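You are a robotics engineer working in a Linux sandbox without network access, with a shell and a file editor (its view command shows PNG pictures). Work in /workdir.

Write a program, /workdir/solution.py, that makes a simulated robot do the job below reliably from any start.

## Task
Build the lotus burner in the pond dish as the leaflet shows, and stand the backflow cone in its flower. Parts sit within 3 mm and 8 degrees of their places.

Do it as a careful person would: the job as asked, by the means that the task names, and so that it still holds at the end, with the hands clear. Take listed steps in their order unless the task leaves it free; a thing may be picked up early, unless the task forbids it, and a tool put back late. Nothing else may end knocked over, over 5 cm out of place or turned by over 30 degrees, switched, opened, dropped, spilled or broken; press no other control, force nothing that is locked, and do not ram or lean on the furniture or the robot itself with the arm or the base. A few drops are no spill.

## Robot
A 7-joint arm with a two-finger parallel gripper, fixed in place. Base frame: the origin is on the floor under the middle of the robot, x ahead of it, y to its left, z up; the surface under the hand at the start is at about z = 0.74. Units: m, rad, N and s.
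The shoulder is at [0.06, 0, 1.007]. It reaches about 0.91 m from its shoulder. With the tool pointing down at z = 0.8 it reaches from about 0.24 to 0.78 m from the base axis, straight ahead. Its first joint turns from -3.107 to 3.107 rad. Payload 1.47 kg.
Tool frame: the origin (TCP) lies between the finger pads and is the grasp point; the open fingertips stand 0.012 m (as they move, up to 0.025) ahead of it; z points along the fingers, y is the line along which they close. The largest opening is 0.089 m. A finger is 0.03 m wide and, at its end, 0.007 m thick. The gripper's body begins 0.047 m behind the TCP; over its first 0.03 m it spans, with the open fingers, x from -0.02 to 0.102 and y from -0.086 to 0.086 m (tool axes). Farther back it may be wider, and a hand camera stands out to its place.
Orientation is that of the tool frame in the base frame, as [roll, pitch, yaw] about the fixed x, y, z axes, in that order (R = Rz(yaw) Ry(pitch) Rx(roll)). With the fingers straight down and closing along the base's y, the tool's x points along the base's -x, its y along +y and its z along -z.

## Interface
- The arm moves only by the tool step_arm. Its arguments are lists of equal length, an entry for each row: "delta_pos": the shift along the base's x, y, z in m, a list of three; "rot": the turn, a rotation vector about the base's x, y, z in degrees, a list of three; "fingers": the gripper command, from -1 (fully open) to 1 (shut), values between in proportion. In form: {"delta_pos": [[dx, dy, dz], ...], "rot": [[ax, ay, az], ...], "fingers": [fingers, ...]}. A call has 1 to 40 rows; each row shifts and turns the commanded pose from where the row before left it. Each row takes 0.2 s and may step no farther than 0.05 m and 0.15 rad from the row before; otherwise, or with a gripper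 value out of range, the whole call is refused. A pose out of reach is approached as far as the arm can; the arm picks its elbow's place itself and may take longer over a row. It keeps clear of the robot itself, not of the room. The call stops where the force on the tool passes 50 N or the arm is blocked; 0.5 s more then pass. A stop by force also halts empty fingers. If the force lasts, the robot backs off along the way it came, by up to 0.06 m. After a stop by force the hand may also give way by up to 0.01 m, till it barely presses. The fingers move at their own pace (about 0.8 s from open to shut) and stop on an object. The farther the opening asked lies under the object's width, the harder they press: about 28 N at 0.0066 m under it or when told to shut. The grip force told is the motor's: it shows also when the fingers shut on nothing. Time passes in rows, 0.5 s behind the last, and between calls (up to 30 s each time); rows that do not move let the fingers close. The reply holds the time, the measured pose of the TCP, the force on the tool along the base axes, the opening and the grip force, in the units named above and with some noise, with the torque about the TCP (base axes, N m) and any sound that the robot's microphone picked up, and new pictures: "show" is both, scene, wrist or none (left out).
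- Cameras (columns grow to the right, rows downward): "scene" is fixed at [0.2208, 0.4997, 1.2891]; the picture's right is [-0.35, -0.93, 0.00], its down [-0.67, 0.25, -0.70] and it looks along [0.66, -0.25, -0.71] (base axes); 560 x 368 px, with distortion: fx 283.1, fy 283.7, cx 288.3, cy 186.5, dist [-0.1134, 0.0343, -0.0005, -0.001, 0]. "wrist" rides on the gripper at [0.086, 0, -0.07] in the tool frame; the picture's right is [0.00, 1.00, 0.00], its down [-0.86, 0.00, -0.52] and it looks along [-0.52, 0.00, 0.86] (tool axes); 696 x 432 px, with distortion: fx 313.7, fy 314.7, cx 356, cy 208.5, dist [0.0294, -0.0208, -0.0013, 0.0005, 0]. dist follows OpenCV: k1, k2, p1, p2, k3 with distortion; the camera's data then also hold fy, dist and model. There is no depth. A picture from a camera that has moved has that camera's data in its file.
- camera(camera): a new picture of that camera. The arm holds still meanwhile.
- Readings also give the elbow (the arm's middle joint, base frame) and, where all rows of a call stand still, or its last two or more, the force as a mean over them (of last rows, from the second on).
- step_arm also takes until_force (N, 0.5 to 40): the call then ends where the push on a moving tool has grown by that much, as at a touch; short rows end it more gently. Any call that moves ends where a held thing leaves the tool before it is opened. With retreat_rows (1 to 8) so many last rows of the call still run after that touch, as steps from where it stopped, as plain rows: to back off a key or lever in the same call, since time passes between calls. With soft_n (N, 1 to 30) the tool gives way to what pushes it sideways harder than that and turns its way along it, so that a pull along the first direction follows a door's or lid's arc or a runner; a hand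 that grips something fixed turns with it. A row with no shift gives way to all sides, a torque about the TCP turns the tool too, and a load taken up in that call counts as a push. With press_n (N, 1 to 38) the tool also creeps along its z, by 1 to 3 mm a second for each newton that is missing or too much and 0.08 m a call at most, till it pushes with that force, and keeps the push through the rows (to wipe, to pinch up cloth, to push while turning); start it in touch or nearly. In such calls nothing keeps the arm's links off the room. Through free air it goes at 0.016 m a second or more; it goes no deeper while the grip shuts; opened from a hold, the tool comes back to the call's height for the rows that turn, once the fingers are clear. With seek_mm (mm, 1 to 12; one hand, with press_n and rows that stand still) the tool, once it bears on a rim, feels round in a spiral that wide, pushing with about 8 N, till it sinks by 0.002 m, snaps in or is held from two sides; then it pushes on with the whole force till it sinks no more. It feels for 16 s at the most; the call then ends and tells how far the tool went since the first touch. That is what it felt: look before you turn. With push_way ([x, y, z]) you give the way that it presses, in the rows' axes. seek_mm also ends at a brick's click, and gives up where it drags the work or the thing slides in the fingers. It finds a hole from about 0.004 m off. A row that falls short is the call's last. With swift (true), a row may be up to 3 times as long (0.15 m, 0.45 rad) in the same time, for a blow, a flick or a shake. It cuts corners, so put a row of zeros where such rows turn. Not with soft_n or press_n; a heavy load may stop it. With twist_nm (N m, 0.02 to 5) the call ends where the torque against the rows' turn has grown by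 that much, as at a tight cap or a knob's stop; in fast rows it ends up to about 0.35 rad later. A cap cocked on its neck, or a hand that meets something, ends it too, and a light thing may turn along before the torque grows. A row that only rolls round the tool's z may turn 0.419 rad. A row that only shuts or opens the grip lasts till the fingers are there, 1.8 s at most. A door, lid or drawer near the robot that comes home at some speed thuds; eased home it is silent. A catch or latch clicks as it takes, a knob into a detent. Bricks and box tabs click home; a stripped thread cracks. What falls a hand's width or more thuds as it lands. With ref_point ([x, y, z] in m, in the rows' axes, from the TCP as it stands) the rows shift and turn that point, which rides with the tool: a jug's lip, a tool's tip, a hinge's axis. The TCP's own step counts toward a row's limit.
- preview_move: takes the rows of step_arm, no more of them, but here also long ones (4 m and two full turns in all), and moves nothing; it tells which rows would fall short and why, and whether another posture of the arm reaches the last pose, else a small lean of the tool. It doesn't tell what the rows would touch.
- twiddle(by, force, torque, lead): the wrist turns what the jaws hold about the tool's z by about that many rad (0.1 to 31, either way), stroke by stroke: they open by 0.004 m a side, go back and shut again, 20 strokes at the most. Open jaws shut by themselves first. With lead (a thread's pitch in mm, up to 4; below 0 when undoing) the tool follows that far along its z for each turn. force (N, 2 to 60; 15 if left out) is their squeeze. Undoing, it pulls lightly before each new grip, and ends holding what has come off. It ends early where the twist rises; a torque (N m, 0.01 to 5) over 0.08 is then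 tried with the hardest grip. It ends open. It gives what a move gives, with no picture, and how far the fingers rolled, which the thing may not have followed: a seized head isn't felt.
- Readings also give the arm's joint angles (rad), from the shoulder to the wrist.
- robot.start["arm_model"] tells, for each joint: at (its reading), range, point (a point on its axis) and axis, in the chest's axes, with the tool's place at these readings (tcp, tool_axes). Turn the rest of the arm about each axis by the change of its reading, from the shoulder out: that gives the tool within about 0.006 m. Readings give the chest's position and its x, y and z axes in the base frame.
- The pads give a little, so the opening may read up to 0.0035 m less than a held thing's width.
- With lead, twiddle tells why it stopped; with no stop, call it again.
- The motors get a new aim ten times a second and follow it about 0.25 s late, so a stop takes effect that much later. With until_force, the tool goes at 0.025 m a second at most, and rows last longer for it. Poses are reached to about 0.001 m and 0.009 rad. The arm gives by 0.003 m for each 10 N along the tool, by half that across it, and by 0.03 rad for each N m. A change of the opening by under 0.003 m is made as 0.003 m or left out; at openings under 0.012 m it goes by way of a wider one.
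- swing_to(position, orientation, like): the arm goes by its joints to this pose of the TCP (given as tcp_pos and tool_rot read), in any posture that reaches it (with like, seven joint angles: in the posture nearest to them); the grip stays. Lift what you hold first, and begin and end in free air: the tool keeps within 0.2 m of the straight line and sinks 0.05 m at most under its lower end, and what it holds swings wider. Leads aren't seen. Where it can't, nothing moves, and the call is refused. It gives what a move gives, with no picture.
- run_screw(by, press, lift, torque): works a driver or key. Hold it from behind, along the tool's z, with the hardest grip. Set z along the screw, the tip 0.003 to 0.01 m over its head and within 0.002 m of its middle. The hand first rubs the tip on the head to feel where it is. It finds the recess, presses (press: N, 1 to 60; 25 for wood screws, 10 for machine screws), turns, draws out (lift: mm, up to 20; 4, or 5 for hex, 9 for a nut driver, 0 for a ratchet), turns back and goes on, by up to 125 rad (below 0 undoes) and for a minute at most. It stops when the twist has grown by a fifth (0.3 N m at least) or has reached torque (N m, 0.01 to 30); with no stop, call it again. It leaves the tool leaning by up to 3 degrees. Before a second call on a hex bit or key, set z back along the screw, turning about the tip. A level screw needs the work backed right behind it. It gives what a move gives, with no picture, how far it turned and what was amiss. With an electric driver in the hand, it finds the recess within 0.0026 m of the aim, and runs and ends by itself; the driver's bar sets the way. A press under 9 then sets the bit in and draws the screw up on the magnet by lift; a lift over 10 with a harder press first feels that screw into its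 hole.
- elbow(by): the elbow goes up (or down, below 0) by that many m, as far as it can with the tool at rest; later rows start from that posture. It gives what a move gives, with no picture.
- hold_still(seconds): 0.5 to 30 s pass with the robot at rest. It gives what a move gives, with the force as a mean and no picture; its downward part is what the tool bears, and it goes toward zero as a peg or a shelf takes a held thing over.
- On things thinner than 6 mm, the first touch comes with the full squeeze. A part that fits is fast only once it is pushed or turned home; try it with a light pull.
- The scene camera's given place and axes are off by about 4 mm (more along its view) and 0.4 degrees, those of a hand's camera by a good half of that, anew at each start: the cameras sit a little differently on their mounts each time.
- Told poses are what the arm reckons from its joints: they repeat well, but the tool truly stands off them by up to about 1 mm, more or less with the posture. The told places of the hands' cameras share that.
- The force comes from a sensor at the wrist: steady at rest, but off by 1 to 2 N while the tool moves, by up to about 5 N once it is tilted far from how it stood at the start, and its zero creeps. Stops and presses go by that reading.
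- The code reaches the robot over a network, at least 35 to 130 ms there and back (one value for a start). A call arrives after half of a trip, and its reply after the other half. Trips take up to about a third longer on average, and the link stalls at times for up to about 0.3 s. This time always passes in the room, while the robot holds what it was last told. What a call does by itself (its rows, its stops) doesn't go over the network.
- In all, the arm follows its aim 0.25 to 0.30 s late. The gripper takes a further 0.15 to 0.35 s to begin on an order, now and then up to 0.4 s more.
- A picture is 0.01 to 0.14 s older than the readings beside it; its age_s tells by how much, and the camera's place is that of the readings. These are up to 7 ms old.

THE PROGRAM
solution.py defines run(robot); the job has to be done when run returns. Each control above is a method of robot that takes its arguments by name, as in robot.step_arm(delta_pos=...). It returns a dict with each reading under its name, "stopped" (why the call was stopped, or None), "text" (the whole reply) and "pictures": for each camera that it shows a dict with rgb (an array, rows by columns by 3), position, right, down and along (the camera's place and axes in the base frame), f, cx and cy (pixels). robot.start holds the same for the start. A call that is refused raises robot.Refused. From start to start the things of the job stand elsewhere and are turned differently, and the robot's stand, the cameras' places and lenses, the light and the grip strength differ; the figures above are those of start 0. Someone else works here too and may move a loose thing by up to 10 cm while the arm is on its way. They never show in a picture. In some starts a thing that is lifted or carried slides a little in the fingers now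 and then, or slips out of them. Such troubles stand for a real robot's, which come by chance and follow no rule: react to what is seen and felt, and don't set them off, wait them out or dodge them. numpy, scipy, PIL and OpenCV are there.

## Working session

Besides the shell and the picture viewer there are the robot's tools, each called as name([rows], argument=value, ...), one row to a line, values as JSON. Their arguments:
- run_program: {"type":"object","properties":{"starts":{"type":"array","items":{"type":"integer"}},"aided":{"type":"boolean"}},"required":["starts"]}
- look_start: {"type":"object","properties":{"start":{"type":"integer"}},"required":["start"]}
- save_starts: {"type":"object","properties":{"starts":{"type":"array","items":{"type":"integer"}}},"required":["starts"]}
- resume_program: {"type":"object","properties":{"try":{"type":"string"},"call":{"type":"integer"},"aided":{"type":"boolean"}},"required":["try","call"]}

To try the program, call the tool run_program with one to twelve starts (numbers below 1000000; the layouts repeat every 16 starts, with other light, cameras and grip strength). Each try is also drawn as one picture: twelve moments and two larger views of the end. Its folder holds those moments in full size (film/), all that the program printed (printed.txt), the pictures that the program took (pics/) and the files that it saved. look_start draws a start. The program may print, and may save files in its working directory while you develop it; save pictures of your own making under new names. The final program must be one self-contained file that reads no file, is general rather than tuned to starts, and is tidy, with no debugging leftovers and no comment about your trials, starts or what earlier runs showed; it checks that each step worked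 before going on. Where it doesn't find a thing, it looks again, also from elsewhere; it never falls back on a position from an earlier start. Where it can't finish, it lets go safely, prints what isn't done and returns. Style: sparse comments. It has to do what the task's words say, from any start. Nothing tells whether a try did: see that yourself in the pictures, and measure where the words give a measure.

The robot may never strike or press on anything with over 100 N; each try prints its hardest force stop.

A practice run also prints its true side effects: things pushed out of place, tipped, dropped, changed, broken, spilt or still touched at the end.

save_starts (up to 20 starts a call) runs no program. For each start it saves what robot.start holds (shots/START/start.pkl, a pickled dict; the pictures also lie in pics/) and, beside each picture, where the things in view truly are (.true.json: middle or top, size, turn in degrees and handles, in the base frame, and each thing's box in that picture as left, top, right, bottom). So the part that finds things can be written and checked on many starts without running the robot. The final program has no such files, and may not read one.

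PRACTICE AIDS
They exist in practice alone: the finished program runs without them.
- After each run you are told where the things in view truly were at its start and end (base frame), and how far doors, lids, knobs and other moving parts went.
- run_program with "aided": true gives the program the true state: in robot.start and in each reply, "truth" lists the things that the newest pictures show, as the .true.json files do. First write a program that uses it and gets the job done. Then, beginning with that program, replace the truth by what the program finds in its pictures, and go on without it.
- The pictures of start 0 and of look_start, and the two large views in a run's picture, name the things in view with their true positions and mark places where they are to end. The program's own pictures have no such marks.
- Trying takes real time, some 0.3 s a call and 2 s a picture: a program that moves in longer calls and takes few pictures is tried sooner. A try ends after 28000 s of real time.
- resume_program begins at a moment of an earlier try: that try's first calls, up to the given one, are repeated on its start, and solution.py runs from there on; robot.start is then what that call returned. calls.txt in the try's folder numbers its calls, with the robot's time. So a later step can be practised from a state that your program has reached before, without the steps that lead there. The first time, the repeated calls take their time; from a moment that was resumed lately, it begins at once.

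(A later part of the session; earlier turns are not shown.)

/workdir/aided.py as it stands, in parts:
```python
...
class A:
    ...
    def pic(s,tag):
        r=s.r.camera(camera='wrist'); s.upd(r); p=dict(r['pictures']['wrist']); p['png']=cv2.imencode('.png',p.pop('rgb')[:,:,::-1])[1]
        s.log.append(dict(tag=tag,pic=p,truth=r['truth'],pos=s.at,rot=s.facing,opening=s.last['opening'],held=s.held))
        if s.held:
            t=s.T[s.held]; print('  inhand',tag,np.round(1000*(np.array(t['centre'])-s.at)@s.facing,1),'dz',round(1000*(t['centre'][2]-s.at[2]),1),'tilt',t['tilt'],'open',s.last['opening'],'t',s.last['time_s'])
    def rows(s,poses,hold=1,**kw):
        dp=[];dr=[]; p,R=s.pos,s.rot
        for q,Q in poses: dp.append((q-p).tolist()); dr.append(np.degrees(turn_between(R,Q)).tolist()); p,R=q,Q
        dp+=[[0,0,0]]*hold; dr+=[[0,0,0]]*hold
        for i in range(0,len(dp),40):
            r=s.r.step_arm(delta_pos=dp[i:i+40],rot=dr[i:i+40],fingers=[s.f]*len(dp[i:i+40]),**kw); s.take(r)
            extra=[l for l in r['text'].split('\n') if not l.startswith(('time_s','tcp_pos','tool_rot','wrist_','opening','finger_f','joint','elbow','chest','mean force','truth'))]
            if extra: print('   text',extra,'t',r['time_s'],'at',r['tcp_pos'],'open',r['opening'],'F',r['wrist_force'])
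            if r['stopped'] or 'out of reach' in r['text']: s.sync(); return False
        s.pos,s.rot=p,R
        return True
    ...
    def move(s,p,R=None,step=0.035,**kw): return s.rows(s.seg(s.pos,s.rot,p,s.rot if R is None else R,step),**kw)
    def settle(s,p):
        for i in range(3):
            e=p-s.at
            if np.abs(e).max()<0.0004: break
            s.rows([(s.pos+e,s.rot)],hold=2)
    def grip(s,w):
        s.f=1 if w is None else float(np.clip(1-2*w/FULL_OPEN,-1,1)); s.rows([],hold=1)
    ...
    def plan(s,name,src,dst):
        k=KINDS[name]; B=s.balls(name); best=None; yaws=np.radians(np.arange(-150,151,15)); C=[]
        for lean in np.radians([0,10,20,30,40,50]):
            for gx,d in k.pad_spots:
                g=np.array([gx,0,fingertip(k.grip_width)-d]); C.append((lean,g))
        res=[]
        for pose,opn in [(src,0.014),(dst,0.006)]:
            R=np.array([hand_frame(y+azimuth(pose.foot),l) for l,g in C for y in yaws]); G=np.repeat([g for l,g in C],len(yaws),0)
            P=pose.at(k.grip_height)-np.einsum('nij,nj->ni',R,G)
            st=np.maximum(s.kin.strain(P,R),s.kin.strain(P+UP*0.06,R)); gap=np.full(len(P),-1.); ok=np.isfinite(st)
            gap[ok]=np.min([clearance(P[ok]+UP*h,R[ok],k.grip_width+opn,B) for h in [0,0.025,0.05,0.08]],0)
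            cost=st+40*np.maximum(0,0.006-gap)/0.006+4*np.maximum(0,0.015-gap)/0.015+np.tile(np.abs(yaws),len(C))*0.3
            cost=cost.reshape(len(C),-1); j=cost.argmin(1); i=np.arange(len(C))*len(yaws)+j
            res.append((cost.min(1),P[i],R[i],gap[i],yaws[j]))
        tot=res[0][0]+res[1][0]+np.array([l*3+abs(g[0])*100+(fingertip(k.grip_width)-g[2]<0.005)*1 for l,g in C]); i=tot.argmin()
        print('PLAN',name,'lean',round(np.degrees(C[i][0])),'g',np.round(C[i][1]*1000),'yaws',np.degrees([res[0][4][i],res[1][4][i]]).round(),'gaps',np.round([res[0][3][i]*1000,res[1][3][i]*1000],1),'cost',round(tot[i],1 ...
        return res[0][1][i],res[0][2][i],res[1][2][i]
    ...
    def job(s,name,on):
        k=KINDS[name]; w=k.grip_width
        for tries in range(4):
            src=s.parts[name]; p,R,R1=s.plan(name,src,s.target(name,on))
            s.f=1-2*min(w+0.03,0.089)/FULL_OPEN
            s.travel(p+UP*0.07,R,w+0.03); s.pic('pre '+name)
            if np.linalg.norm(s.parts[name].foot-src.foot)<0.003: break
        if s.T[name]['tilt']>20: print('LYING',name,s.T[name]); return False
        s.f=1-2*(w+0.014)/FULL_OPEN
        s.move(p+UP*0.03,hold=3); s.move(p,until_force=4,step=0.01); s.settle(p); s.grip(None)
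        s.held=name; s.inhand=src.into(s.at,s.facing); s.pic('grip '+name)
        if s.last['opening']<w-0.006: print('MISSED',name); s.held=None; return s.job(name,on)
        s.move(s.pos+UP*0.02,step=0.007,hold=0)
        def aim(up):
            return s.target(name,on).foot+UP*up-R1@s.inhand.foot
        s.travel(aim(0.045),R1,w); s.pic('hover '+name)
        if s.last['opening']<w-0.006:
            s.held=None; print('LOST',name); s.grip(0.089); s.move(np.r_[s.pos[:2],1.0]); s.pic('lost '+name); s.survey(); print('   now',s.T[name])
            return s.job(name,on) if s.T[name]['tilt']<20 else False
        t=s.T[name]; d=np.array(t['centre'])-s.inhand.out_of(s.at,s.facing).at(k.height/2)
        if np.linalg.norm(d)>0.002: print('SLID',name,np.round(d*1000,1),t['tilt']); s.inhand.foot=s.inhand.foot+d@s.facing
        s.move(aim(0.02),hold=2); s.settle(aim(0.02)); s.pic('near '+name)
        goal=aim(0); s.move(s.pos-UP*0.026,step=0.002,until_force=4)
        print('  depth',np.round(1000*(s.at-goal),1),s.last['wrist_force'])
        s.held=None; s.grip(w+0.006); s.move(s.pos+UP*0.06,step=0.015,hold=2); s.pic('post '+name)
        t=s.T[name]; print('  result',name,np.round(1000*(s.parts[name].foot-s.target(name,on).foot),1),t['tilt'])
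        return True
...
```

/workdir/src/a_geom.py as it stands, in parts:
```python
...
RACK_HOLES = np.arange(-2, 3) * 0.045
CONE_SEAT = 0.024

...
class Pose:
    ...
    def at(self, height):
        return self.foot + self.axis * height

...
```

```bash
cd /workdir; cut -c1-200 runs/009_start0/printed.txt | head -90
```

```text
posture [-0.047, -0.298, 0.0, 2.023, 0.003, 1.414, -0.003]
PLAN short stem lean 0 g [ 6.  0. 17.] yaws [-75.   0.] gaps [14.1 14.1] cost 1.5
  inhand grip short stem [ 4.8 -0.3 24.5] dz -24.5 tilt 1 open 0.0121 t 31.9
  inhand hover short stem [ 4.9  0.6 24.2] dz -24.2 tilt 1 open 0.0121 t 37.3
  inhand near short stem [ 4.7  0.1 23.8] dz -23.8 tilt 1 open 0.0121 t 42.6
   text ["stopped in row 7: the force on the tool changed by as much as was asked; the commanded pose now lies on the row's line, as far along as the tool got"] t 44.9 at [0.5601, 0.1799, 0.824] open 
  depth [ 0.6  1.1 10.5] [0.5, 1.8, -0.3]
MOVED short stem [0.564, 0.181, 0.81] 0.0 -> [0.566 0.183 0.789] -6.0 0 t 48.1
  result short stem [1.5 1.4 0. ] 0
PLAN large leaf lean 0 g [ 0.  0. 12.] yaws [0. 0.] gaps [20.1 27.4] cost 0.0
  inhand grip large leaf [ 1.2  0.  25.6] dz -25.6 tilt 0 open 0.0572 t 59.9
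  inhand hover large leaf [ 1.1  0.1 25.6] dz -25.6 tilt 0 open 0.0572 t 64.7
  inhand near large leaf [ 0.9  0.5 25.7] dz -25.7 tilt 0 open 0.0572 t 70.0
   text ["stopped in row 14: the force on the tool changed by as much as was asked; the commanded pose now lies on the row's line, as far along as the tool got"] t 73.6 at [0.5661, 0.1834, 0.8438] ope
  depth [0.4 0.4 0.2] [0.0, -0.1, 0.6]
MOVED large leaf [0.567, 0.183, 0.838] -167.0 -> [0.566 0.183 0.818] -167.0 0 t 77.1
  result large leaf [0. 0. 0.] 0
PLAN medium stem lean 0 g [ 6.  0. 17.] yaws [-90. -45.] gaps [18.1  8.6] cost 3.0
  inhand grip medium stem [ 6.5 -0.1 38.8] dz -38.8 tilt 0 open 0.0115 t 91.2
  inhand hover medium stem [ 6.5 -0.  38.9] dz -38.9 tilt 0 open 0.0115 t 97.2
  inhand near medium stem [ 7.8  0.2 38.2] dz -38.2 tilt 0 open 0.0115 t 102.5
   text ["stopped in row 13: the force on the tool changed by as much as was asked; the commanded pose now lies on the row's line, as far along as the tool got"] t 106.0 at [0.516, 0.1967, 0.8424] ope
  depth [ 0.2  0.2 -0.4] [0.0, 0.1, 0.7]
MOVED medium stem [0.523, 0.193, 0.824] -38.0 -> [0.522 0.194 0.804] -38.0 0 t 109.3
  result medium stem [-0.1 -0.2  0. ] 0
PLAN medium leaf lean 0 g [ 0.  0. 13.] yaws [0. 0.] gaps [19.5 17.9] cost 0.0
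  inhand grip medium leaf [-0.5  0.9 25.9] dz -25.9 tilt 1 open 0.0491 t 123.0
  inhand hover medium leaf [-0.6 -0.1 26.2] dz -26.2 tilt 1 open 0.0491 t 128.6
  inhand near medium leaf [ 0.1  0.2 26. ] dz -26.0 tilt 1 open 0.0491 t 133.9
   text ["stopped in row 14: the force on the tool changed by as much as was asked; the commanded pose now lies on the row's line, as far along as the tool got"] t 137.4 at [0.5236, 0.1952, 0.875] ope
  depth [1.1 1.  0.1] [0.2, -0.2, 0.6]
MOVED medium leaf [0.523, 0.194, 0.869] -23.0 -> [0.523 0.194 0.848] -23.0 0 t 140.8
  result medium leaf [1. 0. 0.] 0
PLAN long stem lean 0 g [ 6.  0. 17.] yaws [ 0. 15.] gaps [65.9 11.7] cost 1.6
  inhand grip long stem [ 6.1  0.3 53.5] dz -53.5 tilt 0 open 0.0121 t 153.3
  inhand hover long stem [ 5.2 -0.1 53.4] dz -53.4 tilt 0 open 0.0121 t 158.7
  inhand near long stem [ 5.6 -0.  53.4] dz -53.4 tilt 0 open 0.0121 t 161.4
   text ["stopped in row 13: the force on the tool changed by as much as was asked; the commanded pose now lies on the row's line, as far along as the tool got"] t 164.9 at [0.4853, 0.1606, 0.8726] op
  depth [ 0.7 -0.2  0.1] [1.1, -0.3, 0.2]
MOVED long stem [0.489, 0.164, 0.839] -54.0 -> [0.49  0.164 0.819] -54.0 0 t 168.1
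  result long stem [0.  0.1 0. ] 0
PLAN small leaf lean 20 g [ 0.  0. 14.] yaws [0. 0.] gaps [13.9 19.2] cost 1.3
  inhand grip small leaf [-4.5  0.2 24.7] dz -24.7 tilt 0 open 0.0412 t 182.6
  inhand hover small leaf [-4.  -0.2 25.3] dz -25.2 tilt 0 open 0.0412 t 189.4
  inhand near small leaf [-4.2  0.5 25. ] dz -24.9 tilt 0 open 0.0412 t 194.7
   text ["stopped in row 14: the force on the tool changed by as much as was asked; the commanded pose now lies on the row's line, as far along as the tool got"] t 198.2 at [0.4869, 0.1633, 0.9039] op
  depth [1.  0.7 0.2] [0.1, -0.3, -0.2]
MOVED small leaf [0.491, 0.164, 0.898] 120.0 -> [0.491 0.164 0.878] 120.0 0 t 201.3
  result small leaf [1. 0. 0.] 0
PLAN extra long stem lean 0 g [ 6.  0. 17.] yaws [ 0. 90.] gaps [124.1  16.1] cost 1.1
  inhand grip extra long stem [ 6.1  0.5 69.6] dz -69.6 tilt 0 open 0.0121 t 212.3
  inhand hover extra long stem [ 6.  -0.3 69.1] dz -69.1 tilt 0 open 0.0121 t 219.0
  inhand near extra long stem [ 6.2  0.3 69.2] dz -69.2 tilt 0 open 0.0121 t 224.5
   text ["stopped in row 14: the force on the tool changed by as much as was asked; the commanded pose now lies on the row's line, as far along as the tool got"] t 228.0 at [0.5036, 0.1157, 0.9035] op
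  depth [ 0.8  0.1 -0.1] [0.8, -0.3, 0.5]
MOVED extra long stem [0.502, 0.121, 0.854] 3.0 -> [0.502 0.121 0.834] 3.0 1 t 231.3
  result extra long stem [ 0.3 -0.7  0. ] 1
PLAN flower lean 0 g [ 0.  0. 14.] yaws [0. 0.] gaps [23.1 21.8] cost 0.0
  inhand grip flower [-0.2  0.3 27.1] dz -27.1 tilt 0 open 0.0416 t 244.1
  inhand hover flower [-0.4  0.5 27. ] dz -27.0 tilt 1 open 0.0416 t 249.1
  inhand near flower [-0.8 -0.1 26.9] dz -26.9 tilt 1 open 0.0416 t 254.4
   text ["stopped in row 14: the force on the tool changed by as much as was asked; the commanded pose now lies on the row's line, as far along as the tool got"] t 258.0 at [0.5028, 0.1215, 0.939] ope
  depth [ 0.5  0.2 -0.1] [0.1, -0.4, 0.5]
MOVED flower [0.502, 0.121, 0.933] 88.0 -> [0.503 0.121 0.912] 88.0 0 t 261.2
  result flower [1. 0. 0.] 0
PLAN bud lean 40 g [ 0.  0. 13.] yaws [-75. 135.] gaps [20.5 15.4] cost 4.5
  inhand grip bud [-13.7   0.2  30.1] dz -31.9 tilt 0 open 0.0212 t 271.7
  inhand hover bud [-14.5  -0.1  30.8] dz -32.9 tilt 1 open 0.0212 t 281.8
  inhand near bud [-14.9  -0.3  30.8] dz -33.2 tilt 1 open 0.0212 t 287.2
   text ["stopped in row 13: the force on the tool changed by as much as was asked; the commanded pose now lies on the row's line, as far along as the tool got"] t 290.5 at [0.5546, 0.0955, 0.8331] op
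  depth [ 0.8 -0.   0.2] [1.5, 0.9, 1.0]
MOVED bud [0.546, 0.1, 0.82] 131.0 -> [0.547 0.1   0.8  ] 131.0 0 t 293.9
  result bud [ 0.5 -0.6  0. ] 0
PLAN cone lean 0 g [-9.  0. 23.] yaws [0. 0.] gaps [17.3  4. ] cost 18.2
  inhand grip cone [-9.1  0.3 25.4] dz -25.4 tilt 0 open 0.0131 t 310.4
  inhand hover cone [-9.4  0.7 25.5] dz -25.5 tilt 0 open 0.0131 t 314.9
  inhand near cone [-9.5  0.6 25. ] dz -25.0 tilt 0 open 0.0131 t 320.2
   text ["stopped in row 15: the force on the tool changed by as much as was asked; the commanded pose now lies on the row's line, as far along as the tool got"] t 323.9 at [0.5122, 0.1234, 0.958] ope
  depth [ 0.6 -0.3 -2.4] [0.2, -0.3, 0.8]
MOVED cone [0.502, 0.12, 0.955] -119.0 -> [0.503 0.121 0.933] -119.0 0 t 327.3
  result cone [ 0.  0. -2.] 0
end posture [-1.847, 0.063, 2.143, 1.81, -0.051, 1.37, 0.037]
```

```bash
cd /workdir; sed -i 's/^CONE_SEAT = 0.024/CONE_SEAT = 0.022/' src/a_geom.py; python3 - <<'E'
s=open('aided.py').read()
s=s.replace("for lean in np.radians([0,10,20,30,40,50]):","for lean in np.radians([0,12,24,36,48]):").replace("for h in [0,0.025,0.05,0.08]]","for h in [0,0.04]]").replace("np.arange(-150,151,15)","np.arange(-140,141,20)")
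s=s.replace("if extra: print('   text',extra,","if extra: print('   text',[e[:110] for e in extra],")
s=s.replace("s.move(aim(0.02),hold=2); s.settle(aim(0.02)); s.pic('near '+name)","s.move(aim(0.02),hold=2); s.settle(aim(0.02))")
s=s.replace("        s.held=None; s.grip(w+0.006)","        s.pic('in '+name) if s.at[2]-goal[2]>0.003 else 0\n        s.held=None; s.grip(w+0.006)")
open('aided.py','w').write(s)
E
cat src/a_geom.py aided.py > solution.py
```

```text
(no output)
```

run_program(starts=[1,2,4,5,11,14], aided=true)

```text
start 1: the program crashed; ended at 188 s after 126 calls; force stops 0; side effects: none; picture: runs/010_start1/film.png
truly, at the start (base frame, m): pond dish middle [0.588, 0.171, 0.757], turned -4.0 degrees; short stem middle [0.572, 0.454, 0.775], turned -109.0 degrees; large lotus leaf middle [0.673, -0.217, 0.754], turned 69.0 degrees; medium stem middle [0.616, 0.582, 0.79], turned -109.0 degrees; medium lotus leaf middle [0.398, 0.018, 0.754], turned -130.0 degrees; long stem middle [0.558, 0.412, 0.805], turned -109.0 degrees; small lotus leaf middle [0.543, -0.003, 0.754], turned 12.0 degrees; extra long stem middle [0.601, 0.539, 0.82], turned -109.0 degrees; lotus flower middle [0.563, -0.119, 0.758], turned -109.0 degrees; lotus bud middle [0.683, 0.43, 0.78], turned -139.0 degrees; backflow cone middle [0.763, -0.127, 0.757], turned 149.0 degrees; stem rack middle [0.587, 0.497, 0.75], turned -109.0 degrees
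truly, at the end (base frame, m): pond dish middle [0.588, 0.171, 0.757], turned -4.0 degrees; short stem middle [0.615, 0.133, 0.789], turned -140.0 degrees; large lotus leaf middle [0.615, 0.133, 0.818], turned 96.0 degrees; medium stem middle [0.631, 0.175, 0.804], turned 162.0 degrees; medium lotus leaf middle [0.631, 0.175, 0.848], turned -113.0 degrees; long stem middle [0.642, 0.272, 0.767], turned -1.0 degrees; small lotus leaf middle [0.692, 0.303, 0.754], turned -13.0 degrees; extra long stem middle [0.603, 0.536, 0.82], turned -107.0 degrees; lotus flower middle [0.563, -0.119, 0.758], turned -109.0 degrees; lotus bud middle [0.683, 0.43, 0.78], turned -139.0 degrees; backflow cone middle [0.763, -0.127, 0.757], turned 149.0 degrees; stem rack middle [0.59, 0.493, 0.75], turned -107.0 degrees; leaflet middle [0.867, 0.479, 0.873], turned -95.0 degrees
 -6.  -0.2] 2
   text ['stopped in row 14: the force on the tool changed by as much as was asked; the commanded pose now lies on the r'] t 152.6 at [0.6003, 0.2157, 0.8894] open 0.008 F [0.4, 0.4, 0.8]
  depth [ 0.4  0.4 -0.2] [0.4, 0.4, 0.8]
MOVED long stem [0.564, 0.403, 0.822] -108.0 -> [0.642 0.272 0.767] 5.0 114 t 155.9
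  result long stem [ 38.7  62.2 -24. ] 114
PLAN small leaf lean 0 g [ 0.  0. 14.] yaws [0. 0.] gaps [18.9 19.4] cost 0.0
  inhand grip small leaf [ 1.   0.3 26.1] dz -26.1 tilt 0 open 0.0416 t 168.8
  inhand hover small leaf [ 0.1 -0.4 26.8] dz -26.8 tilt 0 open 0.0416 t 173.8
  depth [-0.3 -0.1 -6.6] [0.2, 0.2, 0.3]
MOVED small leaf [0.641, 0.272, 0.899] 38.0 -> [0.692 0.303 0.754] -13.0 65 t 183.7
  result small leaf [  50.   31. -115.] 65
PLAN extra long stem lean 24 g [ 0.  0. 15.] yaws [  0. -20.] gaps [107.3  35.8] cost 1.4
   text ['out of reach, approached as far as the arm can: row 5 (row 5: joint 1 at its end (1 is at the shoulder); short'] t 185.7 at [0.6206, 0.3983, 0.9559] open 0.0424 F [0.7, -0.3, 0.3]
   text ['out of reach, approached as far as the arm can: row 1 (row 1: joint 1 at its end (1 is at the shoulder); short'] t 187.3 at [0.6199, 0.3992, 0.9547] open 0.0264 F [0.8, -0.1, 0.5]
   text ['out of reach, approached as far as the arm can: row 1 (row 1: joint 1 at its end (1 is at the shoulder); short'] t 188.1 at [0.6197, 0.4002, 0.9548] open 0.0264 F [0.9, -0.3, 0.1]
Traceback (most recent call last):
  File "solution.py", line 385, in run
    if not s.job(name,on): break
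           ~~~~~^^^^^^^^^
  File "solution.py", line 354, in job
    s.move(p+UP*0.03,hold=3); s.move(p,until_force=4,step=0.01); s.settle(p); s.grip(None)
                                                                 ~~~~~~~~^^^
  File "solution.py", line 301, in settle
    s.rows([(s.pos+e,s.rot)],hold=2)
    ~~~~~~^^^^^^^^^^^^^^^^^^^^^^^^^^
  File "solution.py", line 285, in rows
    r=s.r.step_arm(delta_pos=dp[i:i+40],rot=dr[i:i+40],fingers=[s.f]*len(dp[i:i+40]),**kw); s.take(r)
Refused: row 1 steps farther than a row can; nothing moved

start 2: the program ran to its end; ended at 302 s after 197 calls; force stops 0; side effects: none; picture: runs/010_start2/film.png
truly, at the start (base frame, m): pond dish middle [0.533, -0.01, 0.757], turned 37.0 degrees; short stem middle [0.525, 0.226, 0.775], turned -72.0 degrees; large lotus leaf middle [0.776, -0.072, 0.754], turned -139.0 degrees; medium stem middle [0.482, 0.354, 0.79], turned -72.0 degrees; medium lotus leaf middle [0.544, -0.302, 0.754], turned 152.0 degrees; long stem middle [0.54, 0.183, 0.805], turned -72.0 degrees; small lotus leaf middle [0.761, -0.218, 0.754], turned 13.0 degrees; extra long stem middle [0.497, 0.311, 0.82], turned -72.0 degrees; lotus flower middle [0.662, -0.253, 0.758], turned -65.0 degrees; lotus bud middle [0.664, 0.32, 0.78], turned 115.0 degrees; backflow cone middle [0.569, -0.373, 0.757], turned -16.0 degrees
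truly, at the end (base frame, m): pond dish middle [0.533, -0.01, 0.757], turned 37.0 degrees; short stem middle [0.578, -0.02, 0.789], turned -19.0 degrees; large lotus leaf middle [0.578, -0.02, 0.818], turned -136.0 degrees; medium stem middle [0.563, 0.022, 0.804], turned -69.0 degrees; medium lotus leaf middle [0.563, 0.022, 0.848], turned -174.0 degrees; long stem middle [0.519, 0.03, 0.819], turned -109.0 degrees; small lotus leaf middle [0.519, 0.03, 0.878], turned 33.0 degrees; extra long stem middle [0.491, -0.004, 0.834], turned -67.0 degrees; lotus flower middle [0.491, -0.004, 0.912], turned -44.0 degrees; lotus bud middle [0.501, -0.054, 0.8], turned 160.0 degrees; backflow cone middle [0.491, -0.004, 0.933], turned 21.0 degrees; stem rack middle [0.511, 0.268, 0.75], turned -72.0 degrees
ilt 0 open 0.012 t 205.2
   text ['stopped in row 13: the force on the tool changed by as much as was asked; the commanded pose now lies on the r'] t 209.8 at [0.4874, -0.0093, 0.9029] open 0.012 F [-0.9, 0.8, 0.7]
  depth [ 0.3  0.2 -0.4] [-0.9, 0.8, 0.7]
MOVED extra long stem [0.491, -0.006, 0.879] -67.0 -> [ 0.491 -0.005  0.834] -67.0 0 t 213.0
  result extra long stem [-0.9 -0.1  0. ] 0
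PLAN flower lean 0 g [ 0.  0. 14.] yaws [0. 0.] gaps [23.1 21.8] cost 0.0
  inhand grip flower [ 0.1 -0.3 27.3] dz -27.3 tilt 0 open 0.0416 t 222.7
  inhand hover flower [ 0.2 -0.3 27. ] dz -27.0 tilt 0 open 0.0416 t 228.2
   text ['stopped in row 13: the force on the tool changed by as much as was asked; the commanded pose now lies on the r'] t 235.2 at [0.491, -0.0051, 0.9392] open 0.0416 F [-0.7, 0.6, 0.4]
  depth [ 0.2  0.2 -0.1] [-0.7, 0.6, 0.4]
MOVED flower [0.491, -0.006, 0.958] -44.0 -> [ 0.492 -0.004  0.912] -44.0 0 t 238.4
  result flower [1. 0. 0.] 0
PLAN bud lean 36 g [ 0.  0. 13.] yaws [-40.  40.] gaps [44.4 10.6] cost 3.5
  inhand grip bud [-13.1   0.5  31.2] dz -33.0 tilt 0 open 0.0211 t 251.2
  inhand hover bud [-13.5   0.7  31.3] dz -33.2 tilt 0 open 0.0211 t 258.4
   text ['stopped in row 13: the force on the tool changed by as much as was asked; the commanded pose now lies on the r'] t 266.6 at [0.4945, -0.0576, 0.834] open 0.0211 F [-0.6, 1.1, 0.9]
  depth [ 0.2 -0.1  0. ] [-0.6, 1.1, 0.9]
MOVED bud [0.5, -0.054, 0.846] 160.0 -> [ 0.501 -0.054  0.8  ] 160.0 0 t 270.0
  result bud [-0.1 -0.4  0. ] 0
PLAN cone lean 0 g [-9.  0. 23.] yaws [0. 0.] gaps [17.3  2. ] cost 32.0
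MOVED extra long stem [0.491, -0.005, 0.834] -67.0 -> [ 0.492 -0.001  0.834] -67.0 3 t 274.7
MOVED flower [0.491, -0.005, 0.912] -44.0 -> [0.493 0.003 0.912] -44.0 3 t 274.7
  inhand grip cone [-9.5  0.1 25.3] dz -25.3 tilt 1 open 0.0131 t 283.5
  inhand hover cone [-9.2  0.4 25. ] dz -25.0 tilt 1 open 0.0131 t 289.4
   text ['stopped in row 13: the force on the tool changed by as much as was asked; the commanded pose now lies on the r'] t 297.5 at [0.5022, 0.0022, 0.9584] open 0.0131 F [-0.7, 0.4, 0.6]
  depth [ 0.6 -0.2  1.1] [-0.7, 0.4, 0.6]
MOVED extra long stem [0.492, -0.001, 0.834] -67.0 -> [ 0.491 -0.004  0.834] -67.0 0 t 300.6
MOVED flower [0.493, 0.003, 0.912] -44.0 -> [ 0.491 -0.004  0.912] -44.0 0 t 300.6
MOVED cone [0.492, 0.003, 0.977] 21.0 -> [ 0.491 -0.004  0.933] 21.0 0 t 300.6
  result cone [0. 0. 0.] 0
end posture [0.215, -0.129, -0.195, 1.911, -0.026, 1.36, 0.037]

start 4: the program ran to its end; ended at 311 s after 204 calls; force stops 0; side effects: none; picture: runs/010_start4/film.png
truly, at the start (base frame, m): pond dish middle [0.706, 0.09, 0.757], turned -49.0 degrees; short stem middle [0.693, 0.381, 0.775], turned -90.0 degrees; large lotus leaf middle [0.48, 0.133, 0.754], turned 118.0 degrees; medium stem middle [0.692, 0.516, 0.79], turned -90.0 degrees; medium lotus leaf middle [0.605, -0.152, 0.754], turned -180.0 degrees; long stem middle [0.693, 0.336, 0.805], turned -90.0 degrees; small lotus leaf middle [0.683, -0.3, 0.754], turned 40.0 degrees; extra long stem middle [0.692, 0.471, 0.82], turned -90.0 degrees; lotus flower middle [0.675, -0.142, 0.758], turned 94.0 degrees; lotus bud middle [0.469, 0.525, 0.78], turned 145.0 degrees; backflow cone middle [0.627, -0.203, 0.757], turned -168.0 degrees
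truly, at the end (base frame, m): pond dish middle [0.706, 0.09, 0.757], turned -49.0 degrees; short stem middle [0.698, 0.044, 0.789], turned -47.0 degrees; large lotus leaf middle [0.699, 0.044, 0.818], turned 105.0 degrees; medium stem middle [0.739, 0.062, 0.804], turned -164.0 degrees; medium lotus leaf middle [0.739, 0.062, 0.848], turned -148.0 degrees; long stem middle [0.745, 0.106, 0.819], turned -29.0 degrees; small lotus leaf middle [0.745, 0.106, 0.878], turned 74.0 degrees; extra long stem middle [0.708, 0.132, 0.834], turned -154.0 degrees; lotus flower middle [0.709, 0.131, 0.912], turned 118.0 degrees; lotus bud middle [0.66, 0.119, 0.8], turned 104.0 degrees; backflow cone middle [0.709, 0.131, 0.933], turned 124.0 degrees; stem rack middle [0.693, 0.423, 0.75], turned -90.0 degrees
ra long stem [-14.9   1.3  64.7] dz -65.1 tilt 0 open 0.012 t 205.2
  inhand hover extra long stem [-13.5   1.   64.6] dz -64.6 tilt 0 open 0.012 t 210.0
   text ['stopped in row 14: the force on the tool changed by as much as was asked; the commanded pose now lies on the r'] t 218.4 at [0.6975, 0.1376, 0.8985] open 0.012 F [0.2, 0.8, -0.1]
  depth [ 0.5  0.6 -0.6] [0.2, 0.8, -0.1]
MOVED extra long stem [0.708, 0.129, 0.879] -155.0 -> [0.708 0.132 0.834] -154.0 0 t 221.5
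  result extra long stem [-0.2  0.6  0. ] 0
PLAN flower lean 0 g [ 0.  0. 14.] yaws [0. 0.] gaps [23.1 21.8] cost 0.4
  inhand grip flower [-0.9  1.6 27.6] dz -27.6 tilt 0 open 0.0416 t 234.5
  inhand hover flower [ 0.   1.4 27.8] dz -27.8 tilt 0 open 0.0416 t 239.8
   text ['stopped in row 14: the force on the tool changed by as much as was asked; the commanded pose now lies on the r'] t 248.2 at [0.7097, 0.1328, 0.9395] open 0.0416 F [-0.2, 0.3, -0.3]
  depth [ 0.6 -0.1 -0.1] [-0.2, 0.3, -0.3]
MOVED flower [0.709, 0.13, 0.957] 118.0 -> [0.709 0.131 0.912] 118.0 0 t 252.0
  result flower [ 1. -1.  0.] 0
PLAN bud lean 48 g [ 0.  0. 13.] yaws [-40. -40.] gaps [43.5 15.2] cost 3.4
  inhand grip bud [-16.4   0.4  27.4] dz -30.5 tilt 3 open 0.0212 t 265.7
  inhand hover bud [-16.6   0.3  28.6] dz -31.5 tilt 3 open 0.0212 t 271.1
   text ['stopped in row 14: the force on the tool changed by as much as was asked; the commanded pose now lies on the r'] t 279.4 at [0.6524, 0.1222, 0.8315] open 0.0212 F [-0.7, 0.3, -0.1]
  depth [ 0.7 -0.6 -0. ] [-0.7, 0.3, -0.1]
MOVED bud [0.659, 0.118, 0.845] 104.0 -> [0.66  0.119 0.8  ] 104.0 0 t 282.5
  result bud [-0.3  0.2  0. ] 0
PLAN cone lean 0 g [-9.  0. 23.] yaws [   0. -100.] gaps [17.3  2. ] cost 33.3
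  inhand grip cone [-9.1  2.1 25.2] dz -25.2 tilt 1 open 0.0132 t 295.1
  inhand hover cone [-7.3  0.1 25.1] dz -25.1 tilt 1 open 0.0132 t 301.1
SLID cone [ 0.2 -2.5  0.1] 1
   text ['stopped in row 14: the force on the tool changed by as much as was asked; the commanded pose now lies on the r'] t 305.9 at [0.7102, 0.1241, 0.9579] open 0.0132 F [-0.2, 0.0, 0.1]
  depth [ 0.9  0.4 -0.2] [-0.2, 0.0, 0.1]
MOVED cone [0.709, 0.129, 0.978] 124.0 -> [0.709 0.131 0.933] 124.0 1 t 309.7
  result cone [0. 0. 0.] 1
   text ['out of reach, approached as far as the arm can: row 2 (row 2: the arm is stretched; short by 0.018 m and 0.0 r'] t 310.8 at [0.7086, 0.1237, 1.0421] open 0.0208 F [-0.2, 0.1, -0.7]
end posture [0.216, 0.876, -0.094, 0.527, 0.073, 1.735, 1.719]

start 5: the program ran to its end; ended at 303 s after 197 calls; force stops 0; side effects: none; picture: runs/010_start5/film.png
truly, at the start (base frame, m): pond dish middle [0.492, 0.16, 0.757], turned 148.0 degrees; short stem middle [0.59, 0.39, 0.775], turned -91.0 degrees; large lotus leaf middle [0.6, -0.08, 0.754], turned -114.0 degrees; medium stem middle [0.593, 0.525, 0.79], turned -91.0 degrees; medium lotus leaf middle [0.711, -0.066, 0.754], turned 151.0 degrees; long stem middle [0.589, 0.345, 0.805], turned -91.0 degrees; small lotus leaf middle [0.725, -0.149, 0.754], turned -114.0 degrees; extra long stem middle [0.592, 0.48, 0.82], turned -91.0 degrees; lotus flower middle [0.487, -0.145, 0.758], turned 61.0 degrees; lotus bud middle [0.506, 0.47, 0.78], turned 61.0 degrees; backflow cone middle [0.715, 0.074, 0.757], turned 18.0 degrees
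truly, at the end (base frame, m): pond dish middle [0.492, 0.16, 0.757], turned 148.0 degrees; short stem middle [0.485, 0.206, 0.789], turned -3.0 degrees; large lotus leaf middle [0.485, 0.206, 0.818], turned -80.0 degrees; medium stem middle [0.452, 0.177, 0.804], turned -31.0 degrees; medium lotus leaf middle [0.452, 0.177, 0.848], turned -180.0 degrees; long stem middle [0.46, 0.133, 0.819], turned -26.0 degrees; small lotus leaf middle [0.46, 0.133, 0.878], turned -83.0 degrees; extra long stem middle [0.502, 0.12, 0.834], turned -157.0 degrees; lotus flower middle [0.502, 0.12, 0.912], turned 94.0 degrees; lotus bud middle [0.545, 0.146, 0.8], turned -166.0 degrees; backflow cone middle [0.503, 0.12, 0.933], turned 25.0 degrees; stem rack middle [0.591, 0.435, 0.75], turned -91.0 degrees
.0 0 t 183.6
  result small leaf [0. 0. 0.] 0
PLAN extra long stem lean 12 g [-6.  0. 15.] yaws [  0. -40.] gaps [76.8 13. ] cost 2.0
  inhand grip extra long stem [-17.2  -0.2  66.4] dz -68.5 tilt 0 open 0.012 t 196.0
  inhand hover extra long stem [-16.9  -0.1  66.1] dz -68.2 tilt 0 open 0.012 t 201.6
   text ['stopped in row 13: the force on the tool changed by as much as was asked; the commanded pose now lies on the r'] t 209.7 at [0.5047, 0.1185, 0.9026] open 0.012 F [0.3, 0.6, 0.8]
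  depth [ 0.1 -0.2  0.1] [0.3, 0.6, 0.8]
MOVED extra long stem [0.501, 0.12, 0.879] -158.0 -> [0.503 0.12  0.834] -158.0 1 t 212.7
  result extra long stem [1.  0.2 0. ] 1
PLAN flower lean 0 g [ 0.  0. 14.] yaws [0. 0.] gaps [23.1 21.9] cost 0.0
  inhand grip flower [-0.1  0.1 27.3] dz -27.3 tilt 1 open 0.042 t 223.0
  inhand hover flower [-0.1 -0.5 26.7] dz -26.7 tilt 1 open 0.042 t 228.2
   text ['stopped in row 14: the force on the tool changed by as much as was asked; the commanded pose now lies on the r'] t 236.4 at [0.504, 0.1202, 0.9393] open 0.042 F [0.1, 0.6, 0.7]
  depth [0.9 0.1 0. ] [0.1, 0.6, 0.7]
MOVED flower [0.503, 0.122, 0.958] 94.0 -> [0.503 0.121 0.912] 94.0 1 t 240.0
  result flower [1. 1. 0.] 1
PLAN bud lean 48 g [ 0.  0. 13.] yaws [-40. 120.] gaps [43.5 15.3] cost 4.7
  inhand grip bud [-15.5   0.4  28.2] dz -30.4 tilt 1 open 0.0207 t 252.7
  inhand hover bud [-15.1  -0.1  28.9] dz -30.6 tilt 1 open 0.0207 t 260.9
   text ['stopped in row 7: the force on the tool changed by as much as was asked; the commanded pose now lies on the ro'] t 268.2 at [0.5527, 0.1391, 0.8433] open 0.0207 F [0.8, 1.3, 0.1]
  depth [ 1.   0.7 11.9] [0.8, 1.3, 0.1]
  inhand in bud [-16.3  -0.4  28.7] dz -31.3 tilt 1 open 0.0207 t 268.2
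MOVED bud [0.545, 0.146, 0.812] -169.0 -> [0.545 0.146 0.8  ] -166.0 0 t 271.4
  result bud [0.9 0.2 0. ] 0
PLAN cone lean 0 g [-9.  0. 23.] yaws [0. 0.] gaps [17.3  2. ] cost 32.0
  inhand grip cone [-8.8  0.1 25.1] dz -25.1 tilt 2 open 0.0132 t 286.8
  inhand hover cone [-10.6   0.   28.4] dz -28.4 tilt 3 open 0.0123 t 291.6
SLID cone [-0.8 -0.2 -3.3] 3
   text ['stopped in row 13: the force on the tool changed by as much as was asked; the commanded pose now lies on the r'] t 298.6 at [0.5132, 0.1231, 0.9615] open 0.0123 F [0.2, 0.5, 0.8]
  depth [-0.1  0.2  0.1] [0.2, 0.5, 0.8]
MOVED cone [0.502, 0.118, 0.974] 25.0 -> [0.503 0.12  0.933] 25.0 0 t 301.7
  result cone [1. 0. 0.] 0
end posture [-1.283, 0.375, 1.773, 1.801, -0.372, 1.428, 0.297]

start 11: the program ran to its end; ended at 292 s after 194 calls; force stops 0; side effects: none; picture: runs/010_start11/film.png
truly, at the start (base frame, m): pond dish middle [0.665, 0.131, 0.757], turned -95.0 degrees; short stem middle [0.501, 0.391, 0.775], turned -119.0 degrees; large lotus leaf middle [0.879, -0.024, 0.754], turned -143.0 degrees; medium stem middle [0.567, 0.508, 0.79], turned -119.0 degrees; medium lotus leaf middle [0.67, -0.082, 0.754], turned -8.0 degrees; long stem middle [0.479, 0.351, 0.805], turned -119.0 degrees; small lotus leaf middle [0.627, -0.267, 0.754], turned -146.0 degrees; extra long stem middle [0.545, 0.469, 0.82], turned -119.0 degrees; lotus flower middle [0.657, -0.014, 0.758], turned -83.0 degrees; lotus bud middle [0.713, 0.348, 0.78], turned -83.0 degrees; backflow cone middle [0.569, -0.116, 0.757], turned 69.0 degrees; stem rack middle [0.523, 0.43, 0.75], turned -119.0 degrees
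truly, at the end (base frame, m): pond dish middle [0.665, 0.131, 0.757], turned -95.0 degrees; short stem middle [0.627, 0.105, 0.789], turned -11.0 degrees; large lotus leaf middle [0.626, 0.105, 0.818], turned 169.0 degrees; medium stem middle [0.668, 0.088, 0.804], turned 163.0 degrees; medium lotus leaf middle [0.668, 0.088, 0.848], turned 48.0 degrees; long stem middle [0.704, 0.115, 0.819], turned -129.0 degrees; small lotus leaf middle [0.704, 0.115, 0.878], turned -112.0 degrees; extra long stem middle [0.697, 0.158, 0.834], turned 110.0 degrees; lotus flower middle [0.698, 0.158, 0.912], turned -7.0 degrees; lotus bud middle [0.654, 0.184, 0.8], turned -96.0 degrees; backflow cone middle [0.697, 0.159, 0.933], turned -165.0 degrees; stem rack middle [0.523, 0.43, 0.75], turned -119.0 degrees; leaflet middle [0.868, 0.501, 0.873], turned -91.0 degrees
t 184.8
  result small leaf [0. 0. 0.] 0
PLAN extra long stem lean 0 g [ 6.  0. 17.] yaws [   0. -100.] gaps [124.1  15.4] cost 1.2
  inhand grip extra long stem [ 5.8 -0.2 68.9] dz -68.9 tilt 1 open 0.012 t 197.2
  inhand hover extra long stem [ 5.8  0.7 69.1] dz -69.1 tilt 0 open 0.012 t 203.7
   text ['stopped in row 14: the force on the tool changed by as much as was asked; the commanded pose now lies on the r'] t 211.8 at [0.697, 0.1658, 0.9029] open 0.012 F [0.3, 0.6, 0.2]
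  depth [0.7 0.9 0. ] [0.3, 0.6, 0.2]
MOVED extra long stem [0.696, 0.161, 0.879] 111.0 -> [0.697 0.159 0.834] 111.0 0 t 214.9
  result extra long stem [0.7 0.8 0. ] 0
PLAN flower lean 0 g [ 0.  0. 14.] yaws [-60.   0.] gaps [17.5 21.8] cost 0.6
  inhand grip flower [-0.1 -0.2 27.5] dz -27.5 tilt 0 open 0.042 t 227.2
  inhand hover flower [ 0.7 -1.2 27.2] dz -27.2 tilt 0 open 0.042 t 232.8
   text ['stopped in row 15: the force on the tool changed by as much as was asked; the commanded pose now lies on the r'] t 241.1 at [0.6986, 0.1588, 0.9392] open 0.042 F [0.0, 0.6, -0.4]
  depth [ 1.4 -0.  -0.3] [0.0, 0.6, -0.4]
MOVED flower [0.696, 0.16, 0.957] -7.0 -> [0.697 0.159 0.912] -7.0 0 t 244.2
  result flower [0. 0. 0.] 0
PLAN bud lean 48 g [ 0.  0. 13.] yaws [-40. -40.] gaps [43.5 20.5] cost 3.2
  inhand grip bud [-15.3  -0.8  27.8] dz -30.0 tilt 1 open 0.0208 t 256.4
  inhand hover bud [-15.    2.4  27.4] dz -29.5 tilt 8 open 0.0204 t 260.0
SLID bud [-0.2 -2.2  1. ] 8
   text ['stopped in row 6: the force on the tool changed by as much as was asked; the commanded pose now lies on the ro'] t 263.1 at [0.6459, 0.1902, 0.8437] open 0.0204 F [0.1, 1.0, 0.5]
  depth [ 0.5  0.2 13.7] [0.1, 1.0, 0.5]
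  inhand in bud [-15.5   2.5  27.2] dz -29.7 tilt 8 open 0.0204 t 263.1
MOVED bud [0.654, 0.184, 0.814] -95.0 -> [0.654 0.184 0.8  ] -96.0 0 t 266.3
  result bud [0.  0.1 0. ] 0
PLAN cone lean 0 g [-9.  0. 23.] yaws [  0. 100.] gaps [17.3  2. ] cost 33.1
  inhand grip cone [-8.9 -0.9 25.4] dz -25.4 tilt 0 open 0.0136 t 275.0
  inhand hover cone [-7.3 -0.5 24.9] dz -24.9 tilt 0 open 0.0136 t 282.2
   text ['stopped in row 14: the force on the tool changed by as much as was asked; the commanded pose now lies on the r'] t 286.9 at [0.694, 0.1666, 0.958] open 0.0136 F [0.2, 0.5, -0.1]
  depth [ 0.6 -0.2 -0.4] [0.2, 0.5, -0.1]
MOVED cone [0.696, 0.16, 0.978] -165.0 -> [0.697 0.159 0.933] -165.0 0 t 290.1
  result cone [-1.  1.  0.] 0
end posture [0.161, 0.923, 0.422, 0.412, -0.346, 1.831, -1.655]

start 14: the program ran to its end; ended at 276 s after 184 calls; force stops 0; side effects: none; picture: runs/010_start14/film.png
truly, at the start (base frame, m): pond dish middle [0.619, 0.218, 0.757], turned -85.0 degrees; short stem middle [0.559, 0.427, 0.775], turned -114.0 degrees; large lotus leaf middle [0.424, 0.173, 0.754], turned -45.0 degrees; medium stem middle [0.613, 0.55, 0.79], turned -114.0 degrees; medium lotus leaf middle [0.675, -0.003, 0.754], turned 5.0 degrees; long stem middle [0.54, 0.385, 0.805], turned -114.0 degrees; small lotus leaf middle [0.578, -0.021, 0.754], turned 103.0 degrees; extra long stem middle [0.595, 0.509, 0.82], turned -114.0 degrees; lotus flower middle [0.62, -0.101, 0.758], turned 37.0 degrees; lotus bud middle [0.563, 0.636, 0.78], turned -177.0 degrees; backflow cone middle [0.726, -0.091, 0.757], turned -72.0 degrees
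truly, at the end (base frame, m): pond dish middle [0.619, 0.218, 0.757], turned -85.0 degrees; short stem middle [0.585, 0.185, 0.789], turned -137.0 degrees; large lotus leaf middle [0.586, 0.185, 0.818], turned -51.0 degrees; medium stem middle [0.629, 0.176, 0.804], turned 18.0 degrees; medium lotus leaf middle [0.629, 0.176, 0.848], turned 21.0 degrees; long stem middle [0.66, 0.209, 0.819], turned -113.0 degrees; small lotus leaf middle [0.66, 0.209, 0.878], turned 125.0 degrees; extra long stem middle [0.645, 0.251, 0.834], turned 129.0 degrees; lotus flower middle [0.645, 0.25, 0.912], turned 69.0 degrees; lotus bud middle [0.598, 0.268, 0.8], turned 158.0 degrees; backflow cone middle [0.646, 0.241, 0.932], turned -62.0 degrees; stem rack middle [0.577, 0.468, 0.75], turned -114.0 degrees; leaflet middle [0.898, 0.524, 0.873], turned -89.0 degrees
9
  inhand hover extra long stem [-5.9  0.6 72.1] dz -71.7 tilt 1 open 0.012 t 185.4
SLID extra long stem [-0.7  0.2 -4.1] 1
   text ['stopped in row 14: the force on the tool changed by as much as was asked; the commanded pose now lies on the r'] t 191.2 at [0.6435, 0.259, 0.9055] open 0.012 F [0.3, -0.2, 0.3]
  depth [ 0.2 -0.1 -0.2] [0.3, -0.2, 0.3]
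MOVED extra long stem [0.644, 0.25, 0.875] 130.0 -> [0.645 0.25  0.834] 130.0 0 t 194.4
  result extra long stem [-0.1 -0.2  0. ] 0
PLAN flower lean 0 g [ 0.  0. 14.] yaws [0. 0.] gaps [23.1 21.8] cost 0.0
  inhand grip flower [-0.1  0.1 27.3] dz -27.3 tilt 0 open 0.0416 t 204.0
  inhand hover flower [ 0.1 -1.  25.7] dz -25.7 tilt 4 open 0.0413 t 209.7
   text ['stopped in row 14: the force on the tool changed by as much as was asked; the commanded pose now lies on the r'] t 216.8 at [0.6456, 0.249, 0.9386] open 0.0413 F [0.1, -0.5, -0.2]
  depth [ 0.6 -1.  -0.7] [0.1, -0.5, -0.2]
MOVED flower [0.645, 0.251, 0.958] 69.0 -> [0.645 0.251 0.912] 69.0 0 t 219.8
  result flower [0. 1. 0.] 0
PLAN bud lean 48 g [ 0.  0. 13.] yaws [-40. -40.] gaps [43.5 22.2] cost 3.3
  inhand grip bud [-16.6   0.1  28.3] dz -31.3 tilt 0 open 0.0212 t 232.8
  inhand hover bud [-16.6  -0.2  28.5] dz -31.4 tilt 0 open 0.0212 t 237.7
   text ['stopped in row 13: the force on the tool changed by as much as was asked; the commanded pose now lies on the r'] t 245.7 at [0.5898, 0.2702, 0.8324] open 0.0212 F [0.3, -0.2, 0.9]
  depth [ 0.4 -0.3  0.1] [0.3, -0.2, 0.9]
MOVED bud [0.599, 0.269, 0.846] 158.0 -> [0.598 0.268 0.8  ] 158.0 0 t 249.3
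  result bud [-1.  -0.1  0. ] 0
PLAN cone lean 0 g [-9.  0. 23.] yaws [0. 0.] gaps [17.3  2. ] cost 32.2
  inhand grip cone [-9.  -0.2 25.3] dz -25.3 tilt 1 open 0.0132 t 259.5
   text ['out of reach, approached as far as the arm can: row 6 (row 6: the arm is stretched; short by 0.008 m and 0.0 r'] t 262.6 at [0.7337, -0.0921, 0.9953] open 0.0132 F [0.0, -0.1, -0.5]
  inhand hover cone [-8.7 -0.1 25.3] dz -25.3 tilt 1 open 0.0132 t 262.6
   text ['stopped in row 10: the force on the tool changed by as much as was asked; the commanded pose now lies on the r'] t 271.9 at [0.6532, 0.2547, 0.9663] open 0.0124 F [0.0, -0.1, 0.5]
  depth [-0.2  0.4  8. ] [0.0, -0.1, 0.5]
  inhand in cone [-9.4 -1.  27.3] dz -27.3 tilt 5 open 0.0124 t 271.9
MOVED cone [0.644, 0.257, 0.939] -70.0 -> [0.646 0.241 0.932] -62.0 52 t 275.0
  result cone [ 1. -9. -2.] 52
end posture [0.314, 0.77, 0.234, 0.668, -0.164, 1.714, 0.597]
```

```bash
cd /workdir; ls runs
```

```text
002_start1
003_start0
004_start0
005_start0
006_start0
007_start0
008_start0
009_start0
010_start1
010_start11
010_start14
010_start2
010_start4
010_start5
```

```bash
cd /workdir
for s in 1 2 4 5 11 14; do echo "== $s"; grep -E 'SLID|LOST|LYING|MISSED|left the|slip|thud|heard' runs/010_start$s/printed.txt | cut -c1-170; python3 - $s <<'E'
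import sys,re
cur=None
for l in open(f'runs/010_start{sys.argv[1]}/printed.txt'):
    if l.startswith('PLAN'): cur=l[5:].split(' lean')[0]; placed=False
    if 'depth' in l: placed=True
    if l.startswith('MOVED') and not (placed and l[6:].startswith(cur)): print(l[:130].rstrip())
E
done; sed -n '/PLAN long stem/,/PLAN small/p' runs/010_start1/printed.txt | cut -c1-200
```

```text
== 1
SLID medium leaf [-1.1  1.2  2. ] 3
SLID long stem [ 5.  -6.  -0.2] 2
MOVED stem rack [0.587, 0.497, 0.75] -109.0 -> [0.588 0.495 0.75 ] -108.0 0 t 143.6
MOVED extra long stem [0.602, 0.538, 0.82] -108.0 -> [0.603 0.536 0.82 ] -107.0 0 t 145.6
MOVED stem rack [0.588, 0.495, 0.75] -108.0 -> [0.59  0.493 0.75 ] -107.0 0 t 145.6
== 2
MOVED extra long stem [0.491, -0.005, 0.834] -67.0 -> [ 0.492 -0.001  0.834] -67.0 3 t 274.7
MOVED flower [0.491, -0.005, 0.912] -44.0 -> [0.493 0.003 0.912] -44.0 3 t 274.7
MOVED extra long stem [0.492, -0.001, 0.834] -67.0 -> [ 0.491 -0.004  0.834] -67.0 0 t 300.6
MOVED flower [0.493, 0.003, 0.912] -44.0 -> [ 0.491 -0.004  0.912] -44.0 0 t 300.6
== 4
SLID short stem [-2.  -0.9 -0.4] 2
MISSED medium leaf
SLID cone [ 0.2 -2.5  0.1] 1
MOVED stem rack [0.692, 0.425, 0.75] -90.0 -> [0.693 0.423 0.75 ] -90.0 0 t 157.5
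== 5
SLID cone [-0.8 -0.2 -3.3] 3
== 11
SLID short stem [1.8 1.4 0.6] 1
MISSED small leaf
SLID bud [-0.2 -2.2  1. ] 8
== 14
SLID extra long stem [-0.7  0.2 -4.1] 1
PLAN long stem lean 0 g [ 6.  0. 17.] yaws [  0. -80.] gaps [58.5 12.4] cost 1.7
   text ['out of reach, approached as far as the arm can: row 8 (row 8: joint 1 at its end (1 is at the shoulder); short'] t 136.0 at [0.5611, 0.385, 0.9332] open 0.0424 F [0.2, 0.4, 0.6]
   text ['out of reach, approached as far as the arm can: row 1 (row 1: joint 1 at its end (1 is at the shoulder); short'] t 137.6 at [0.5614, 0.3875, 0.9262] open 0.0264 F [0.2, 0.0, 0.2]
   text ['out of reach, approached as far as the arm can: row 4 (row 4: joint 1 at its end (1 is at the shoulder); short'] t 139.5 at [0.5587, 0.3937, 0.9004] open 0.0264 F [0.1, 0.1, 0.3]
   text ['out of reach, approached as far as the arm can: row 1 (row 1: joint 1 at its end (1 is at the shoulder); short'] t 140.3 at [0.5577, 0.3965, 0.8902] open 0.0264 F [0.2, 0.0, 0.5]
   text ['out of reach, approached as far as the arm can: row 1 (row 1: joint 1 at its end (1 is at the shoulder); short'] t 141.3 at [0.5577, 0.3983, 0.8825] open 0.0264 F [-0.1, 0.4, 0.1]
   text ['out of reach, approached as far as the arm can: row 1 (row 1: joint 1 at its end (1 is at the shoulder); short'] t 142.2 at [0.5578, 0.4002, 0.8753] open 0.0264 F [0.6, 0.1, 0.4]
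MOVED stem rack [0.587, 0.497, 0.75] -109.0 -> [0.588 0.495 0.75 ] -108.0 0 t 143.6
  inhand grip long stem [ 6.7 -2.2 70.5] dz -70.4 tilt 3 open 0.008 t 143.6
   text ['out of reach, approached as far as the arm can: row 2 (row 2: joint 1 at its end (1 is at the shoulder); short'] t 144.8 at [0.5584, 0.399, 0.8844] open 0.008 F [0.2, 0.0, 0.0]
   text ['out of reach, approached as far as the arm can: row 1 (row 1: joint 1 at its end (1 is at the shoulder); short'] t 145.6 at [0.5587, 0.3971, 0.8925] open 0.008 F [0.2, 0.0, 0.2]
MOVED extra long stem [0.602, 0.538, 0.82] -108.0 -> [0.603 0.536 0.82 ] -107.0 0 t 145.6
MOVED stem rack [0.588, 0.495, 0.75] -108.0 -> [0.59  0.493 0.75 ] -107.0 0 t 145.6
  inhand hover long stem [ 6.9 -0.8 70.6] dz -70.5 tilt 2 open 0.008 t 145.6
SLID long stem [ 5.  -6.  -0.2] 2
   text ['stopped in row 14: the force on the tool changed by as much as was asked; the commanded pose now lies on the r'] t 152.6 at [0.6003, 0.2157, 0.8894] open 0.008 F [0.4, 0.4, 0.8]
  depth [ 0.4  0.4 -0.2] [0.4, 0.4, 0.8]
MOVED long stem [0.564, 0.403, 0.822] -108.0 -> [0.642 0.272 0.767] 5.0 114 t 155.9
  result long stem [ 38.7  62.2 -24. ] 114
PLAN small leaf lean 0 g [ 0.  0. 14.] yaws [0. 0.] gaps [18.9 19.4] cost 0.0
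```

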